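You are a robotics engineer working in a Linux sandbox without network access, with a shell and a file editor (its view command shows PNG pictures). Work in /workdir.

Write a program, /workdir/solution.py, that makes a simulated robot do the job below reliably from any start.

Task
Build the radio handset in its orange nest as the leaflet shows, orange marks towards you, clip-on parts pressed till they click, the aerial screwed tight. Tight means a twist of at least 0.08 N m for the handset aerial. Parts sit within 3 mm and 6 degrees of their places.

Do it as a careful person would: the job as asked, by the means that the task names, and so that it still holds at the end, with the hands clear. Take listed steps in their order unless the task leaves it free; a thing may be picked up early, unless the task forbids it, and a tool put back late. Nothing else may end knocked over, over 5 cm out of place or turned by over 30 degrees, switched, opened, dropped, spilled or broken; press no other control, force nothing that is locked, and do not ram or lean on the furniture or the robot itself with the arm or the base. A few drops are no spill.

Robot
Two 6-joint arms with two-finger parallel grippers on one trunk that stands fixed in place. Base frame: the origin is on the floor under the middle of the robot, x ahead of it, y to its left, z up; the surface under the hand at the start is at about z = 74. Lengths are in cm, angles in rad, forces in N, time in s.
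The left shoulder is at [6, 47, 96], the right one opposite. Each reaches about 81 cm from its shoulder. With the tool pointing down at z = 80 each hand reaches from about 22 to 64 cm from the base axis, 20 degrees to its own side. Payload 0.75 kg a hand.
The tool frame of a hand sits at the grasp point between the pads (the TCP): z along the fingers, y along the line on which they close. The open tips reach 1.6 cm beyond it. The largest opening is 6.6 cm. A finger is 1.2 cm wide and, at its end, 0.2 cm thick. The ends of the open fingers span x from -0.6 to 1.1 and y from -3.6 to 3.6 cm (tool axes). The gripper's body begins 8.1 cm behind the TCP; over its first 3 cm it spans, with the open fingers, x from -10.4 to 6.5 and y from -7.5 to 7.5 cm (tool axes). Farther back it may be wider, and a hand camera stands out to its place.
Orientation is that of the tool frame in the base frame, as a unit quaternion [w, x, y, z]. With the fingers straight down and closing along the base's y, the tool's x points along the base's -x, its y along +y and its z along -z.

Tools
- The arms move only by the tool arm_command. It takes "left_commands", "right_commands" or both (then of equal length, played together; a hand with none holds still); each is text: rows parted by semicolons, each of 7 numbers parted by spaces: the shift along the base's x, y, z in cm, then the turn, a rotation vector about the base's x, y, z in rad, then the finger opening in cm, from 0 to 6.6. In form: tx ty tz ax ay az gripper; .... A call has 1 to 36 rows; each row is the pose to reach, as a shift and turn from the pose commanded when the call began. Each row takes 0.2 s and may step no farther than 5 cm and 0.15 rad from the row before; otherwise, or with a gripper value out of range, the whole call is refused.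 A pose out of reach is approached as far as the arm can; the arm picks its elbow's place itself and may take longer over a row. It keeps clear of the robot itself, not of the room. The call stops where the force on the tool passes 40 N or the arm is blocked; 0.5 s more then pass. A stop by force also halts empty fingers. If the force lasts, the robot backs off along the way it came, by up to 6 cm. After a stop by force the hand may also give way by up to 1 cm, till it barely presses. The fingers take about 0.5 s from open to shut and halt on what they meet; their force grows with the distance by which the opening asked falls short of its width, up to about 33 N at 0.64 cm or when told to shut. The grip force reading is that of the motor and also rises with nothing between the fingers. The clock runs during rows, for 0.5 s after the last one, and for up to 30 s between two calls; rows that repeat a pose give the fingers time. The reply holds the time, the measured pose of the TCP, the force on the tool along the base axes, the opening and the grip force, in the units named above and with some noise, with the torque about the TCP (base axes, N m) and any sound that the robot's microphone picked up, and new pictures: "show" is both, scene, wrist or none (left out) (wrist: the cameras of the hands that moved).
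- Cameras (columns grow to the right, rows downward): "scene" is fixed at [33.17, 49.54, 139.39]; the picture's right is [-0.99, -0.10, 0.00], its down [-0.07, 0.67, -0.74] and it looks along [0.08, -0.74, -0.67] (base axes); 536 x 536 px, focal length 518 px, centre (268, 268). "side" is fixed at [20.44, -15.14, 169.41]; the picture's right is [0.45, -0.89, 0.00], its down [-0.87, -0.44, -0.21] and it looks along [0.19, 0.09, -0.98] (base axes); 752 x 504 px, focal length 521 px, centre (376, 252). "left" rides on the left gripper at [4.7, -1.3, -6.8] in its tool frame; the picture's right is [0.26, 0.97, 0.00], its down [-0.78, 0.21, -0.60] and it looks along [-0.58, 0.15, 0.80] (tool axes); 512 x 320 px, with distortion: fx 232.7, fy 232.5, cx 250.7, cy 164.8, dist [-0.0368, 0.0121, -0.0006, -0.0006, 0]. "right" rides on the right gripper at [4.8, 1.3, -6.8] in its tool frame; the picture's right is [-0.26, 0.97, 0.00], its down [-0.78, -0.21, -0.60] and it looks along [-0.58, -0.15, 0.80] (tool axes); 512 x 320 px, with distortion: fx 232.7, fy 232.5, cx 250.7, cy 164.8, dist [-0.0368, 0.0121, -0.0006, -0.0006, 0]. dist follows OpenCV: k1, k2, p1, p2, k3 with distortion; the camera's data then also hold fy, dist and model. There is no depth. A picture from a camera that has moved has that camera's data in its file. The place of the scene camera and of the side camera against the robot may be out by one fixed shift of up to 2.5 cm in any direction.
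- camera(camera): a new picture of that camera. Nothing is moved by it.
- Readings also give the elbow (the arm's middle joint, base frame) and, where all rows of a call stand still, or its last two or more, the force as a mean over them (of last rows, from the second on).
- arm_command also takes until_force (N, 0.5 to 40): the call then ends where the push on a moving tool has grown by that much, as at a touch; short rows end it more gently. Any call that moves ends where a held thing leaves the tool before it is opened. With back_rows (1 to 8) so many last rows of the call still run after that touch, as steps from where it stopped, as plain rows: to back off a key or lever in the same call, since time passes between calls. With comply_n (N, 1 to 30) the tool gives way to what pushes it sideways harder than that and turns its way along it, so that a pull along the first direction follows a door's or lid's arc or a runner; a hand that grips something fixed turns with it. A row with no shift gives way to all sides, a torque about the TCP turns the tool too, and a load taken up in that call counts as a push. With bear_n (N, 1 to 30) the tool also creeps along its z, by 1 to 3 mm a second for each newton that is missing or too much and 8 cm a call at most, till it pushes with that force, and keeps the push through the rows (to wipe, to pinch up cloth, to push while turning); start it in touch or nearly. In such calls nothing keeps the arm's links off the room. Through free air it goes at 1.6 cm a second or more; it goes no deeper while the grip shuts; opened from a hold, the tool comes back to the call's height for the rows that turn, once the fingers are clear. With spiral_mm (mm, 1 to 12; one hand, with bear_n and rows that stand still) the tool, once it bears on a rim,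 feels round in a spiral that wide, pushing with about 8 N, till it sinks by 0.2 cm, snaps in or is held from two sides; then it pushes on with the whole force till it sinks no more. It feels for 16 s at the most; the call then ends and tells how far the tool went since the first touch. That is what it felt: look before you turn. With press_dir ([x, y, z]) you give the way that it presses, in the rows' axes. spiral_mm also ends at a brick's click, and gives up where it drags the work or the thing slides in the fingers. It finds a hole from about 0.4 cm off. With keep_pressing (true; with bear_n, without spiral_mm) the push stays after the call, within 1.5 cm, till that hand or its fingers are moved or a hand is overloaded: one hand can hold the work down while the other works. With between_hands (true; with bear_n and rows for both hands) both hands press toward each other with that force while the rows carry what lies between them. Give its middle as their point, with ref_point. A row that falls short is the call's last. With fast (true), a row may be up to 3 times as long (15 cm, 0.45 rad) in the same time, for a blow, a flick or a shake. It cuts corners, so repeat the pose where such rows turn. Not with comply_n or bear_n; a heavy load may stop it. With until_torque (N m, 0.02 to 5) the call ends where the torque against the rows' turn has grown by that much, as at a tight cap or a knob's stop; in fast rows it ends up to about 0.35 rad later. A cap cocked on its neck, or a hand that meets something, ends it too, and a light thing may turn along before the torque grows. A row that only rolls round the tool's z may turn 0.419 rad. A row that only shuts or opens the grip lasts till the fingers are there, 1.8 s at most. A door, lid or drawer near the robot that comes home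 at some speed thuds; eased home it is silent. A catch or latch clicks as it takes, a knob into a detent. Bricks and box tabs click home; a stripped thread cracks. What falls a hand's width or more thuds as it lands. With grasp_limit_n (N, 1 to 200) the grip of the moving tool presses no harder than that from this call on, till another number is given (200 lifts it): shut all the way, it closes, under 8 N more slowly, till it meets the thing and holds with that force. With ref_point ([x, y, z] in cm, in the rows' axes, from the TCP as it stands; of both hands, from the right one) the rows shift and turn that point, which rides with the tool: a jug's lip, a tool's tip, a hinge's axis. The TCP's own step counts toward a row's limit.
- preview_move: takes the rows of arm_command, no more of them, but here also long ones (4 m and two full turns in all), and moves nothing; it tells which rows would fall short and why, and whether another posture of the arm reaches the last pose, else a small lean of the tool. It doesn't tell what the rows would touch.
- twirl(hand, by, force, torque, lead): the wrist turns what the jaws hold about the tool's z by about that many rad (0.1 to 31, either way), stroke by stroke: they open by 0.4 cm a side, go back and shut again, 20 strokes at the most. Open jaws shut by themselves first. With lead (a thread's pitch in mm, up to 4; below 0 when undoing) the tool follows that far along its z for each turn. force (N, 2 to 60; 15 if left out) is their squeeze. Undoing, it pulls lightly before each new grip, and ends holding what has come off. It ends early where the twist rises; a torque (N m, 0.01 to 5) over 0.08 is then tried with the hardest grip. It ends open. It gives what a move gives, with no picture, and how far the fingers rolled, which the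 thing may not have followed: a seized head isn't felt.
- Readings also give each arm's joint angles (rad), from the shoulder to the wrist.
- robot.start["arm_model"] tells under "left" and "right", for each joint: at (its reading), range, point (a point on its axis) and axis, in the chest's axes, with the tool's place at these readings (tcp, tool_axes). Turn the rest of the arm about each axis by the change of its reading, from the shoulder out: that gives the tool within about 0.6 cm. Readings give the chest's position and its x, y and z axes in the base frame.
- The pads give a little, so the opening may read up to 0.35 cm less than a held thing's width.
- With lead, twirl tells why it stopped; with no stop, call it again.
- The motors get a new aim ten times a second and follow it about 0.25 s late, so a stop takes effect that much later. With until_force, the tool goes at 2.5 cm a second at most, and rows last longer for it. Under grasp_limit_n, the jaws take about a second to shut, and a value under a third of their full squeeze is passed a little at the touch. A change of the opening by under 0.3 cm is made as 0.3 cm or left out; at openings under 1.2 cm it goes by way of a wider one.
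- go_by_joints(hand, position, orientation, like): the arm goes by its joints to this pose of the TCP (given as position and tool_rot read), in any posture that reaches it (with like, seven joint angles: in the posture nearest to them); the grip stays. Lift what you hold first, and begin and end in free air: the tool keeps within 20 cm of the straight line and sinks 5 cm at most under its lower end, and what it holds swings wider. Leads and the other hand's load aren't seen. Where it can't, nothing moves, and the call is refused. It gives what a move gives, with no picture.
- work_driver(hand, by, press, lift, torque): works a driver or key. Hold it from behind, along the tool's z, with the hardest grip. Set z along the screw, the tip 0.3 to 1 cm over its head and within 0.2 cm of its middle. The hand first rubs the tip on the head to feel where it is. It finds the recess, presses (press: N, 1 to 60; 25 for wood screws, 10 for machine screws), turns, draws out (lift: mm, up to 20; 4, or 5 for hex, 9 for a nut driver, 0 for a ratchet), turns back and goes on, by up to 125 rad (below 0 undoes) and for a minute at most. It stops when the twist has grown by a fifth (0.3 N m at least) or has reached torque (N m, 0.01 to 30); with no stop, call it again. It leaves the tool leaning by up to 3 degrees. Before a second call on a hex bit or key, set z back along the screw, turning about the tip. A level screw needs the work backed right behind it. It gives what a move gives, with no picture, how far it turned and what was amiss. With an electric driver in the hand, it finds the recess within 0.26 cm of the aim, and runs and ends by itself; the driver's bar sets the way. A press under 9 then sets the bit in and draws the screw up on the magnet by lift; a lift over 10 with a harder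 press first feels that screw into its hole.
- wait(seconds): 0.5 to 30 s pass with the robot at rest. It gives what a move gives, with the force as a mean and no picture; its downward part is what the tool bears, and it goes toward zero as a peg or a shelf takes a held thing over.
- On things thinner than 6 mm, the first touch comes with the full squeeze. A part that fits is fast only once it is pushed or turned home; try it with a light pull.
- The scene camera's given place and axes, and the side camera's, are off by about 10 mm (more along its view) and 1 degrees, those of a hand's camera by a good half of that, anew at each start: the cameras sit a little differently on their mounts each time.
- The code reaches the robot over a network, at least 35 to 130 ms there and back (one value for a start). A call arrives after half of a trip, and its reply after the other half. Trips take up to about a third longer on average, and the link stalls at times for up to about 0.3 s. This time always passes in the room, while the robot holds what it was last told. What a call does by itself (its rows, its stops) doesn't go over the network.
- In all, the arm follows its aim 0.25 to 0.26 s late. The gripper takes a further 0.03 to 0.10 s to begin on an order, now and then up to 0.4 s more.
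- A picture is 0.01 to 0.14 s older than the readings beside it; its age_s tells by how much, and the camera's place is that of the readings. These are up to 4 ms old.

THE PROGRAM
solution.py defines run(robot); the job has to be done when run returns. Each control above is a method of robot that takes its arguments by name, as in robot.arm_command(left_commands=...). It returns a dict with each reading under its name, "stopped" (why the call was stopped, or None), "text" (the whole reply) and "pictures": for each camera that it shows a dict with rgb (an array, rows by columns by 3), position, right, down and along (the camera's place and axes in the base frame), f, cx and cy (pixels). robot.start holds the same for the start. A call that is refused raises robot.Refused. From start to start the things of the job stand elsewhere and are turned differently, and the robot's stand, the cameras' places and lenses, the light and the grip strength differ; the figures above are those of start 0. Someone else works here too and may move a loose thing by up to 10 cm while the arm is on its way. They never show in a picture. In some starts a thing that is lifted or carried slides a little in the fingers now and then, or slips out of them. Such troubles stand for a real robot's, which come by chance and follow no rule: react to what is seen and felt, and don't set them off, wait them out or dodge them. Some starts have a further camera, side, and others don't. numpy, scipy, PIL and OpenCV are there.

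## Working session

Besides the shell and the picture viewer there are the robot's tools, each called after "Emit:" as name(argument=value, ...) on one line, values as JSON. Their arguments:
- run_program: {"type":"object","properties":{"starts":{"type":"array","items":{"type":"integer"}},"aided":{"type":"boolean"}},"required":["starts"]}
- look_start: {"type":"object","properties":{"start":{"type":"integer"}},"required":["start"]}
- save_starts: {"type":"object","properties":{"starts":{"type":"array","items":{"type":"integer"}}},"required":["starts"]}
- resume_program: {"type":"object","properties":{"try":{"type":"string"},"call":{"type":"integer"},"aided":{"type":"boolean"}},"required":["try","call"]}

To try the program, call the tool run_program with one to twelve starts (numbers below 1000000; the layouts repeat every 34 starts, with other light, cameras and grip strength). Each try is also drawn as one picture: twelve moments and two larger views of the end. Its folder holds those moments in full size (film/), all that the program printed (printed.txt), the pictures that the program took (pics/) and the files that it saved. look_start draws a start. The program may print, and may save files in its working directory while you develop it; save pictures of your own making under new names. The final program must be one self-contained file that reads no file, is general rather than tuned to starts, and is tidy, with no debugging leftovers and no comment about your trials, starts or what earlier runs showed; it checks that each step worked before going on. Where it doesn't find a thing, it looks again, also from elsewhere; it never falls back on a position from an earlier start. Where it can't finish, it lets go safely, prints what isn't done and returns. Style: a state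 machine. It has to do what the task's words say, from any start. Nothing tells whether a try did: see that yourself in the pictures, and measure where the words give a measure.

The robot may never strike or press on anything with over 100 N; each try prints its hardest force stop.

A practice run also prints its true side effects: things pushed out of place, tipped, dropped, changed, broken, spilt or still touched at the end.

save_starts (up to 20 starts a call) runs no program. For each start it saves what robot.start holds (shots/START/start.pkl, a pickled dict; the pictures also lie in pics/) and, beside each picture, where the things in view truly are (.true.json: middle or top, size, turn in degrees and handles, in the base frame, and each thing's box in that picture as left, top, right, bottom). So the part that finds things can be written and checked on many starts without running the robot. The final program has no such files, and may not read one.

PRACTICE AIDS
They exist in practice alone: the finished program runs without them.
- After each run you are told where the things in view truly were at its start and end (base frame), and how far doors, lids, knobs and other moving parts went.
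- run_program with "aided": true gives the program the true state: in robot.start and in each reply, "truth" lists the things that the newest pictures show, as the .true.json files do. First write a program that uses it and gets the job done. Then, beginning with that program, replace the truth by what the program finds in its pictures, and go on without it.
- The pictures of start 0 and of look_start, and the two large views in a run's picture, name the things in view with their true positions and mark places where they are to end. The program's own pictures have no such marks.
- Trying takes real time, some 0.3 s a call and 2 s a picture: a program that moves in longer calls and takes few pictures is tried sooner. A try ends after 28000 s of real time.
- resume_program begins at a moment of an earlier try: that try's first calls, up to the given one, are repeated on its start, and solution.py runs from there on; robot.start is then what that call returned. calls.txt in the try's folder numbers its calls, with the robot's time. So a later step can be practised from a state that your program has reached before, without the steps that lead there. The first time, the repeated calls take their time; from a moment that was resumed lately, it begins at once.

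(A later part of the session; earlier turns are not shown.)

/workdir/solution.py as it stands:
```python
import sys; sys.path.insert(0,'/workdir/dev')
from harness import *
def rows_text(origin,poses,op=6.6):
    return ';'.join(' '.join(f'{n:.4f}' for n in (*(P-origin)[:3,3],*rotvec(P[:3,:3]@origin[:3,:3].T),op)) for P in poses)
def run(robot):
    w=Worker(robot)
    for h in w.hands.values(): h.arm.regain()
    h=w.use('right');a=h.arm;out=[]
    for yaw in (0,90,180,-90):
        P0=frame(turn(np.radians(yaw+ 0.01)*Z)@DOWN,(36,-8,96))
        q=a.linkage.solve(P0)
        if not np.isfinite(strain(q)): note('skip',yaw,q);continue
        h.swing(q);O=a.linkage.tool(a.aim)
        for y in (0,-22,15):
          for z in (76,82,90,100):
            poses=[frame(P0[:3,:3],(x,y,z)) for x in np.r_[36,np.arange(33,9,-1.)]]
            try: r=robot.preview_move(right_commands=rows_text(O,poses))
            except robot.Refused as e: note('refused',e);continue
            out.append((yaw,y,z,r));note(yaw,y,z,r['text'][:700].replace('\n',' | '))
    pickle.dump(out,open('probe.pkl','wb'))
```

```bash
cd /workdir; ls; ls src dev; wc -l src/*.py; cat build.sh
```

```text
build.sh
dev
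pics
runs
shots
solution.py
src
start0
tmp
dev:
__pycache__
a1.py
a2.py
a3.py
a4.py
base0.py
c1.py
c2.py
c3.py
c4.py
c5.py
c6.py
c7.py
c8.py
common.py
crop.py
d1.py
d2.py
eng0.py
f1.py
f2.py
f3.py
harness.py
k1.py
k2.py
kin.py
lay.py
leaf.py
lib.py
m1.py
m2.py
m3.pkl
m3.py
m4.pkl
m4.py
m5.py
mont.py
nests.pkl
nests.py
nests2.py
nt.sh
off.py
p1.py
p2.py
p3.py
ph.py
plansim.py
q1.py
replay.py
s1.py
show.py
sub.py
t1.py
t2.py
truth.py
viz.py
z1.py
z2.py

src:
00_head.py
10_geom.py
20_parts.py
30_vision.py
35_hand.py
40_arm.py
45_belief.py
50_plan.py
55_motion.py
60_scene.py
65_find.py
68_look.py
70_work.py
75_order.py
    16 src/00_head.py
   223 src/10_geom.py
   214 src/20_parts.py
   238 src/30_vision.py
    69 src/35_hand.py
   155 src/40_arm.py
   101 src/45_belief.py
   208 src/50_plan.py
   179 src/55_motion.py
   123 src/60_scene.py
   178 src/65_find.py
   168 src/68_look.py
   306 src/70_work.py
    70 src/75_order.py
  2248 total
#!/bin/bash
# usage: build.sh [extra file]  -> solution.py ; always writes dev/lib.py
cd /workdir
python3 - "$@" <<'P'
import glob,sys
txt='\n\n\n'.join(open(f).read().strip('\n') for f in sorted(glob.glob('src/*.py')))+'\n'
open('dev/lib.py','w').write(txt)
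if len(sys.argv)>1:
    if sys.argv[1]!='final': txt+='\n\n'+'\n\n'.join(open(f).read() for f in sys.argv[1:])
    open('solution.py','w').write(txt)
P
```

```bash
cd /workdir; cat src/00_head.py src/10_geom.py src/20_parts.py
```

```text
"""Builds the radio handset in its nest. Lengths are in cm, angles in rad, forces in N."""

from collections import Counter
from contextlib import suppress
from dataclasses import dataclass, field
from enum import Enum, auto
from functools import cache, cached_property
from itertools import cycle, product

import cv2
import numpy as np
from scipy.spatial import ConvexHull
from scipy.spatial.transform import Rotation

PAINTS = ['plain', 'dark', 'light', 'orange', 'yellow', 'green', 'blue', 'red', 'screw']
PIXEL_ORIGIN = 0.5
# ---------------------------------------------------------------- geometry

X, Y, Z = np.eye(3)


def turn(vector):
    """Rotation matrix of a rotation vector."""
    return cv2.Rodrigues(np.asarray(vector, float))[0]


def rotvec(matrix):
    return Rotation.from_matrix(matrix).as_rotvec()


def frame(rotation=np.eye(3), place=(0, 0, 0)):
    out = np.zeros(np.shape(rotation)[:-2] + (4, 4))
    out[..., :3, :3], out[..., :3, 3], out[..., 3, 3] = rotation, place, 1
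    return out


def shift(x=0.0, y=0.0, z=0.0):
    return frame(place=(x, y, z))


def inverse(pose):
    back = pose[:3, :3].T
    return frame(back, -back @ pose[:3, 3])


def apply(pose, points):
    return np.asarray(points, float) @ pose[:3, :3].T + pose[:3, 3]


def placed(poses, points):
    """The points at each of the poses."""
    return points @ np.swapaxes(poses[:, :3, :3], 1, 2) + poses[:, None, :3, 3]


def raised(pose, height):
    return shift(z=height) @ pose


def squared_up(matrix):
    u, _, v = np.linalg.svd(matrix)
    return u @ v


def unit(vector):
    return vector / (np.linalg.norm(vector, axis=-1, keepdims=True) + 1e-12)


def nudge(pose, step):
    """The pose after a turn and a shift, both in its own axes."""
    return pose @ frame(turn(step[:3]), step[3:])


def gap(pose, other):
    """The step that nudges pose to other."""
    between = inverse(pose) @ other
    return np.r_[rotvec(between[:3, :3]), between[:3, 3]]


def carried(local):
    """How a thing at this pose on a carrier is nudged as the carrier is."""
    back = local[:3, :3].T
    return np.block([[back, np.zeros((3, 3))], [back @ np.cross(np.eye(3), local[:3, 3]).T, back]])


def angle_between(a, b):
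    return float(np.arccos(np.clip(unit(a) @ unit(b), -1, 1)))


def aligning(a, b):
    """The least rotation that takes direction a to direction b."""
    return turn(unit(np.cross(a, b)) * angle_between(a, b))


def spun(pose, angle, about):
    """The pose after a turn about the upright line through a point."""
    rotation = turn(angle * Z)
    return frame(rotation, about - rotation @ about) @ pose


def heading(pose):
    return float(np.arctan2(pose[1, 0], pose[0, 0]))


def wrapped(angle):
    return (angle + np.pi) % (2 * np.pi) - np.pi


class Shape:
    """A rigid thing as convex solids, which hide, and as points on edges, which are matched."""

    SPACING = 0.16

    def __init__(self):
        self.solids, self.corners, self.rows, self.dots = [], [], [], []

    def edge(self, a, b, one, other, paint, crease=1.0):
        """An edge between faces with the normals one and other; crease 0 shows only as an outline."""
        a, b = np.asarray(a, float), np.asarray(b, float)
        count = max(1, int(round(np.linalg.norm(b - a) / self.SPACING)))
        for k in (np.arange(count) + 0.5) / count:
            self.rows.append(np.r_[a + k * (b - a), unit(b - a), one, other, crease, PAINTS.index(paint)])

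    def solid(self, corners):
        corners = np.asarray(corners, float)
        self.corners.append(corners)
        self.solids.append(np.unique(ConvexHull(corners).equations.round(6), axis=0))
        return self

    def box(self, xs, ys, zs, paint, crease=1.0, hollow=False):
        """A solid box, or the edges of a hollow that is open at the top."""
        spans = np.array([sorted(xs), sorted(ys), sorted(zs)], float)
        faces = np.array([(1, -1), (1, -1), (1, 1)] if hollow else [(-1, 1)] * 3)
        if not hollow:
            self.solid(list(product(*spans)))
        for along, i, j in product(range(3), (0, 1), (0, 1)) if paint else ():
            first, second = (along + 1) % 3, (along + 2) % 3
            a, b, one, other = np.zeros((4, 3))
            a[along], b[along] = spans[along]
            a[first] = b[first] = spans[first, i]
            a[second] = b[second] = spans[second, j]
            one[first], other[second] = faces[first, i], faces[second, j]
            self.edge(a, b, one, other, paint, crease)
        return self

    def outline(self, xs, ys, zs, paint):
        """The edges of a box that hides nothing."""
        self.box(xs, ys, zs, paint)
        del self.solids[-1], self.corners[-1]
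        return self

    def lathe(self, x, y, profile, paint, crease=1.0):
        """A convex turned solid about an upright axis; the profile lists (radius, height) from below."""
        profile = np.array(profile, float)
        sides = 32 if profile[:, 0].max() > 0.45 else 16
        around = np.arange(sides + 1) * 2 * np.pi / sides
        spoke = np.c_[np.cos(around), np.sin(around), 0 * around]
        middle = unit(spoke[:-1] + spoke[1:])
        base = np.array([x, y, 0.0])
        self.solid([base + r * s + z * Z for r, z in profile for s in spoke[:-1:sides // 16]])
        slopes = [(0, -1), *unit(np.diff(profile, axis=0)[:, ::-1] * [1, -1]), (0, 1)]
        for k, (r, z) in enumerate(profile):
            below, above = slopes[k], slopes[k + 1]
            for s in range(sides):
                normal = above[0] * middle[s] + above[1] * Z
                self.rows.append(np.r_[base + r * middle[s] + z * Z, np.cross(Z, middle[s]),
                                       below[0] * middle[s] + below[1] * Z, normal, crease, PAINTS.index(paint)])
                if k + 1 < len(profile):
                    self.edge(base + r * spoke[s] + z * Z, base + profile[k + 1, 0] * spoke[s] + profile[k + 1, 1] * Z,
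                              above[0] * middle[s - 1] + above[1] * Z, normal, paint, 0.0)
        return self

    def patch(self, outline, normal, paint):
        """A flat mark or the mouth of a hole."""
        outline = np.asarray(outline, float)
        for a, b in zip(outline, np.roll(outline, -1, axis=0)):
            outward = unit(np.cross(b - a, normal))
            self.edge(a, b, normal, outward * np.sign(outward @ (a - outline.mean(axis=0))), paint, -1.0)
        return self

    def disc(self, x, y, z, radius, paint, normal=Z):
        around = np.linspace(0, 2 * np.pi, max(12, int(32 * radius)), endpoint=False)
        radius /= np.cos(np.pi / len(around))
        return self.patch(np.c_[x + radius * np.cos(around), y + radius * np.sin(around), z + 0 * around], normal, paint)

    def dot(self, paint, normal, *points):
        """Places on the surface that have this paint."""
        self.dots += [np.r_[point, normal, PAINTS.index(paint)] for point in points]
        return self

    def rim(self, x, y, half_x, half_y, thickness, zs, paint, crease=1.0):
        """Four walls round an opening of these half sizes."""
        for k in (-1, 1):
            self.box((x + k * half_x, x + k * (half_x + thickness)),
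                     (y - half_y - thickness, y + half_y + thickness), zs, paint, crease)
            self.box((x - half_x, x + half_x), (y + k * half_y, y + k * (half_y + thickness)), zs, paint, crease)
        return self

    def add(self, other, pose=np.eye(4)):
        rows = np.array(other.rows).reshape(-1, 14)
        rows[:, :12] = (rows[:, :12].reshape(-1, 3) @ pose[:3, :3].T).reshape(-1, 12)
        rows[:, :3] += pose[:3, 3]
        self.rows = [*self.rows, *rows]
        self.corners += [apply(pose, c) for c in other.corners]
        self.solids += [planes @ inverse(pose) for planes in other.solids]
        return self

    @cached_property
    def table(self):
        return np.array(self.rows).reshape(-1, 14)

    @cached_property
    def hull(self):
        corners = np.vstack(self.corners)
        return corners[ConvexHull(corners).vertices]

    @cached_property
    def centre(self):
        return (self.hull.min(axis=0) + self.hull.max(axis=0)) / 2

    def holds(self, points, grow=0.0):
        """Which of the points lie inside the solids, grown by so much."""
        inside = np.zeros(points.shape[:-1], bool)
        for corners, planes in zip(self.corners, self.solids):
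            near = ((points > corners.min(axis=0) - grow) & (points < corners.max(axis=0) + grow)).all(axis=-1)
            inside[near] |= (points[near] @ planes[:, :3].T + planes[:, 3] < grow).all(axis=1)
        return inside

    def hides(self, eye, points, grow=-0.012):
        """Which of the points the solids, grown by so much, hide from the eye."""
        if not self.solids:
            return np.zeros(len(points), bool)
        planes = np.vstack(self.solids).astype(np.float32)
        starts = np.cumsum([0] + [len(s) for s in self.solids[:-1]])
        height = (planes[:, :3] @ eye + planes[:, 3] - grow).astype(np.float32)[:, None]
        rate = planes[:, :3] @ (points - eye).T.astype(np.float32)
        crossing = -height / np.where(np.abs(rate) < 1e-9, np.float32(1e-9), rate)
        enter = np.maximum.reduceat(np.where(rate <= -1e-9, crossing, np.float32(0)), starts)
        leave = np.minimum.reduceat(np.where(rate > -1e-9, crossing, np.float32(1)), starts)
        return (enter < leave).any(axis=0)
# ---------------------------------------------------------------- the kit
# A part's own axes: x to the user's right, -y towards the user, z up from its underside.

NEST_TOP, CASE_FLOOR, CASE_TOP, BOARD_TOP, COVER_TOP, SHAFT_TOP = 0.5, 0.32, 1.1, 1.18, 3.18, 2.6
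STICK_X, STUD, LENS_PIN, BUTTON_PIN, SOCKET = 4.2, (0, 1.5), (-1.3, -1.4), (1.1, -1.3), (0, 1.1)
UPRIGHT, ON_SIDE, ON_EDGE, UPSIDE_DOWN = np.eye(3), turn(np.pi / 2 * X), turn(np.pi / 2 * Y), turn(np.pi * X)
ROUND = 24
FULL_SQUEEZE = 200.0


def nest_shape():
    shape = Shape().box((-9.15, 9.15), (-4.35, 4.35), (0, NEST_TOP), 'orange')
    fence = (NEST_TOP, NEST_TOP + 0.27)
    for i in (-1, 1):
        shape.box((i * 7.05, i * 7.44), (-3.35, 3.35), fence, 'plain', 0.6)
        for j in (-1, 1):
            shape.box((i * 4.56, i * 7.05), (j * 2.95, j * 3.35), fence, 'plain', 0.6)
            shape.disc(i * 8.51, j * 3.7, NEST_TOP, 0.28, 'screw')
    return shape.dot('orange', Z, *product((-8, 0, 8), (-2, 2), [NEST_TOP]))


def marked(shape, half, low, high):
    outline = [(-half, -2.91, low), (half, -2.91, low), (half, -2.91, high), (-half, -2.91, high)]
    return shape.patch(outline, -Y, 'orange').dot('orange', -Y, *product((-1, 0, 1), [-2.91], [(low + high) / 2]))


def case_shape():
    floor, top = CASE_FLOOR, CASE_TOP
    shape = Shape().outline((-7, 7), (-2.9, 2.9), (0, top), 'dark').box((-4.72, 4.72), (-2.9, 2.9), (0, floor), None)
    shape.box((-4.72, 4.72), (-2.63, 2.63), (floor, top), 'plain', hollow=True)
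    shape.rim(0, 0, 2.45, 1.34, 0.22, (floor, floor + 0.27), 'plain', 0.6)
    for k in (-1, 1):
        shape.box((k * 4.72, k * 7), (-2.9, 2.9), (0, top), None).box((-4.72, 4.72), (k * 2.63, k * 2.9), (floor, top), None)
        shape.box((k * 6.5, k * 6.66), (-2.56, 2.56), (top, top + 0.34), 'plain')
        shape.lathe(k * 5.62, 1.1, [(0.29, top), (0.29, top + 0.33)], 'light')
        shape.dot('light', Z, (k * 5.62, 1.1, top + 0.33)).dot('dark', Z, (k * 5.62, -1.1, top), (k * 3.7, 0, floor))
    return marked(shape.dot('dark', Y, *product((-1, 0, 1), [2.9], [0.7])), 2.02, 0.38, 1.06)


def battery_shape():
    shape = Shape().box((-2.34, 2.06), (-1.25, 1.25), (0.07, 1.66), 'orange', 0.5)
    terminals = Shape().lathe(-0.85, 0.62, [(0.35, 2.03), (0.35, 2.4)], 'plain').lathe(-0.85, -0.62, [(0.27, 2.03), (0.27, 2.4)], 'plain')
    shape.add(terminals, frame(ON_EDGE)).dot('orange', Z, *product((-2, 1.7), (-0.9, 0.9), [1.67]))
    return shape.dot('orange', -X, *product([-2.4], (-0.62, 0.62), [0.85])).dot('orange', -Z, (0, 0, 0.03)).dot(
        'orange', Y, (0, 1.27, 0.85)).dot('orange', -Y, (0, -1.27, 0.85))


def board_shape():
    top = BOARD_TOP
    shape = Shape().box((-6.4, 6.4), (-2.3, 2.3), (top - 0.16, top), 'green')
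    for k, paint in ((-1, 'blue'), (1, 'yellow')):
        shape.rim(k * STICK_X, 0, 1.365, 1.365, 0.195, (top, top + 0.29), paint)
        shape.box((k * 4.84, k * 6.4), (-2.25, 2.25), (0, top - 0.16), 'plain')
        shape.dot(paint, Z, *product((k * STICK_X - 1.45, k * STICK_X + 1.45), (-1.45, 1.45), [top + 0.27]))
    shape.rim(*SOCKET, 0.675, 0.42, 0.22, (top, top + 0.33), 'dark')
    shape.lathe(*BUTTON_PIN, [(0.3, top), (0.3, top + 0.28)], 'dark')
    return shape.dot('green', Z, *product((-STICK_X, -1.8, 1.8, STICK_X), (-0.5, 0.5), [top]))


def crystal_shape():
    return Shape().box((-0.63, 0.63), (-0.38, 0.38), (0.02, 1.38), 'plain')


def stick_shape(paint):
    shape = Shape().box((-1.29, 1.29), (-1.29, 1.29), (0, 1.26), paint, 0.6).lathe(0, 0, [(0.93, 1.26), (0.5, 1.94)], 'dark', 0.5)
    shape.lathe(0, 0, [(0.46, 1.94), (0.46, SHAFT_TOP)], 'plain', 0.5).lathe(0, 0, [(0.3, SHAFT_TOP), (0.3, 3.06)], 'plain', 0.5)
    for out in (X, Y, -X, -Y):
        shape.dot(paint, out, 1.3 * out + 0.6 * Z).dot('dark', unit(out + 0.5 * Z), 0.73 * out + 1.6 * Z)
    return shape.dot(paint, -Z, (0, 0, 0))


def cover_shape():
    top = COVER_TOP
    shape = Shape().box((-7, 7), (-2.9, 2.9), (0, top), 'plain')
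    for x, y, radius in ((-STICK_X, 0, 1.075), (STICK_X, 0, 1.075), (*BUTTON_PIN, 0.7)):
        shape.disc(x, y, top, radius, 'dark').dot('dark', Z, (x, y, top))
    shape.lathe(*LENS_PIN, [(0.29, top), (0.29, top + 0.3)], 'dark').lathe(*STUD, [(0.2, top), (0.2, top + 0.8)], 'plain')
    shape.dot('light', Z, (-1.1, 1.3, top), (1.3, 1.4, top), (-6.2, 0, top), (6.2, 0, top))
    return marked(shape, 1.78, 0.04, 0.66)


def knob_shape(profile, paint, bore):
    radius, height = profile[0][0], profile[-1][1]
    shape = Shape().lathe(0, 0, profile, paint, 0).disc(0, 0, 0, bore, 'dark', -Z)
    for out in (X, Y, -X, -Y):
        shape.dot(paint, out, radius * out + 0.4 * height * Z)
        shape.dot(paint, Z, 0.1 * out + height * Z).dot('dark', -Z, 0.1 * out)
    return shape


def aerial_shape():
    shape = Shape().lathe(0, 0, [(0.97, 0), (0.97, 1.92), (0.28, 2.62)], 'dark', 0)
    shape.lathe(0, 0, [(0.28, 2.62), (0.28, 8.14)], 'dark', 0).lathe(0, 0, [(0.39, 8.14), (0.39, 8.85)], 'dark', 0)
    for out in (X, Y, -X, -Y):
        shape.dot('dark', out, 0.95 * out + Z, 0.28 * out + 5 * Z, 0.37 * out + 8.5 * Z)
    return shape.dot('dark', Z, 8.95 * Z)


@dataclass
class Hold:
    """Two opposite faces to pinch: the axis that joins them, the box between them, and points to pinch at.

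    A hold that is not firm only serves to shift the part; one with yaws may be turned so about the upright through it.
    """
    axis: int
    spans: tuple
    points: list
    cost: float = 0.0
    squeeze: float = FULL_SQUEEZE
    firm: bool = True
    yaws: tuple = (0.0,)


class Body:
    """A rigid thing that looks alike in so many turns, with its pose on its carrier: the floor (None), the nest or a hand."""

    def __init__(self, name, shape, symmetry, rests):
        self.name, self.shape, self.symmetry, self.rests = name, shape, symmetry, rests
        self.carrier = self.local = None
        self.fitted = False

    @property
    def known(self):
        return self.local is not None

    @property
    def pose(self):
        return self.local if self.carrier is None else self.carrier.pose @ self.local

    @property
    def middle(self):
        return apply(self.pose, self.shape.centre)

    def correct(self, step):
        if self.known:
            self.local = nudge(self.local, step)

    def turns(self, count=None):
        """The changes of pose that leave the thing as it was."""
        turns = [frame(turn(angle * Z)) for angle in np.linspace(0, 2 * np.pi, count or self.symmetry, endpoint=False)]
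        if self.name == 'crystal':
            turns += [shift(z=2 * self.shape.centre[2]) @ frame(UPSIDE_DOWN) @ pose for pose in turns]
        return np.array(turns)

    def nearest(self, pose, like):
        """Of the poses that are the same as this one, that which is turned least from like."""
        poses = pose @ self.turns(360 if self.symmetry == ROUND else None)
        return poses[np.einsum('nij,ij->n', poses[:, :3, :3], like[:3, :3]).argmax()]

    def alike(self, pose, other):
        step = gap(self.nearest(pose, other), other)
        return np.linalg.norm(step[:3]) < 0.2 and np.linalg.norm(step[3:]) < 0.8

    def resting(self, rotation, place):
        """The pose with this rotation in which the thing stands on a point."""
        offset = rotation @ self.shape.centre
        offset[2] = (self.shape.hull @ rotation[2]).min()
        return frame(rotation, place - offset)


class Part(Body):
    """A part of the kit. It meets its host from entry above its seat on; its joint is loose, a clip or a thread."""

    def __init__(self, name, shape, host, seat, entry, symmetry, rests, holds, joint='clip'):
        super().__init__(name, shape, symmetry, rests)
        self.host, self.seat, self.entry, self.holds, self.joint = host, seat, entry, holds, joint
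        self.last_seen, self.sure, self.doubted, self.caught = None, False, False, False


def kit():
    """The parts in the leaflet's order."""
    ledge = NEST_TOP + CASE_TOP
    deck, roof = ledge + BOARD_TOP, ledge + COVER_TOP
    tumbling = (UPRIGHT, ON_SIDE, UPSIDE_DOWN)

    def along(xs, z):
        return [(x, 0, z) for x in xs]

    def round_hold(radius, low, high, x=0.0, y=0.0, **more):
        return Hold(1, ((x - 0.25, x + 0.25), (y - radius, y + radius), (low, high)),
                    [(x, y, z) for z in np.linspace(low, high, int((high - low) / 0.35) + 2)[1:-1]], **more)

    def stick(paint, x):
        return Part(f'{paint} stick', stick_shape(paint), 'board', shift(x, 0, deck), 0.4, 4, (ON_SIDE, UPRIGHT),
                    [Hold(1, ((-1.3, 1.3), (-1.3, 1.3), (0, 1.25)), along((0,), 0.6) + along((-0.5, 0, 0.5), 0.9))])

    def cap(paint, x):
        return Part(f'{paint} cap', knob_shape([(0.88, 0), (0.88, 1.13), (0.76, 1.36)], paint, 0.35), f'{paint} stick',
                    shift(x, 0, deck + SHAFT_TOP), 0.55, ROUND, tumbling, [round_hold(0.9, 0, 1.2)])

    return [
        Part('case', case_shape(), 'nest', shift(0, 0, NEST_TOP), 0.3, 1, (UPRIGHT,),
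             [Hold(1, ((-7, 7), (-2.9, 2.9), (0, CASE_TOP)), along((-3, -1.5, 0, 1.5, 3), 0.6))], 'loose'),
        Part('battery', battery_shape(), 'case', shift(0, 0, NEST_TOP + CASE_FLOOR + 0.05), 0.3, 1, (UPRIGHT, ON_SIDE),
             [Hold(1, ((-2.4, 2.0), (-1.3, 1.3), (0.1, 1.6)), along((-1, 0, 1), 0.9)),
              Hold(0, ((-2.4, 2.4), (-1.0, 1.0), (0.5, 1.2)), along((0,), 0.85), 3.0),
              Hold(2, ((-2.4, 2.0), (-1.2, 1.2), (0, 1.7)), along((0,), 0.85), 1.0)], 'loose'),
        Part('board', board_shape(), 'case', shift(0, 0, ledge), 0.4, 1, (UPRIGHT,),
             [Hold(1, ((-6.4, 6.4), (-2.3, 2.3), (0.85, 1.4)), along((-3, -1.5, 0, 1.5, 3), 1.13))]),
        Part('crystal', crystal_shape(), 'board', shift(*SOCKET, deck), 0.4, 2, (ON_SIDE, UPRIGHT),
             [Hold(0, ((-0.65, 0.65), (-0.4, 0.4), (0, 1.4)), along((0,), 0.7) + along((0,), 1.0)),
              Hold(1, ((-0.65, 0.65), (-0.4, 0.4), (0, 1.4)), along((0,), 0.7) + along((0,), 1.0)),
              Hold(2, ((-0.65, 0.65), (-0.4, 0.4), (0, 1.4)), along((0,), 0.7))]),
        Part('button', knob_shape([(0.585, 0), (0.585, 2.26), (0.43, 2.48)], 'green', 0.38), 'board', shift(*BUTTON_PIN, deck),
             0.4, ROUND, (ON_SIDE, UPRIGHT, UPSIDE_DOWN), [round_hold(0.6, 0, 2.2)]),
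        stick('blue', -STICK_X), stick('yellow', STICK_X),
        Part('cover', cover_shape(), 'board', shift(0, 0, ledge), 0.4, 1, (UPRIGHT,),
             [Hold(1, ((-7, 7), (-2.9, 2.9), (0, COVER_TOP)), along((-5, -3, -1.5, 0, 1.5, 3, 5), 2.0), squeeze=11.0),
              round_hold(0.2, COVER_TOP, COVER_TOP + 0.8, *STUD, cost=5.0, firm=False, yaws=np.radians(range(0, 180, 30)))]),
        Part('aerial', aerial_shape(), 'cover', shift(*STUD, roof), 0.8, ROUND, (UPRIGHT, ON_SIDE),
             [round_hold(0.95, 0, 1.95), round_hold(0.28, 3.2, 5.0, cost=3.0, firm=False)], 'thread'),
        Part('lens', knob_shape([(0.585, 0), (0.585, 0.85), (0.48, 1.13), (0.2, 1.33)], 'red', 0.35), 'cover', shift(*LENS_PIN, roof),
             0.4, ROUND, tumbling, [round_hold(0.6, 0, 1.0)]),
        cap('blue', -STICK_X), cap('yellow', STICK_X)]
```

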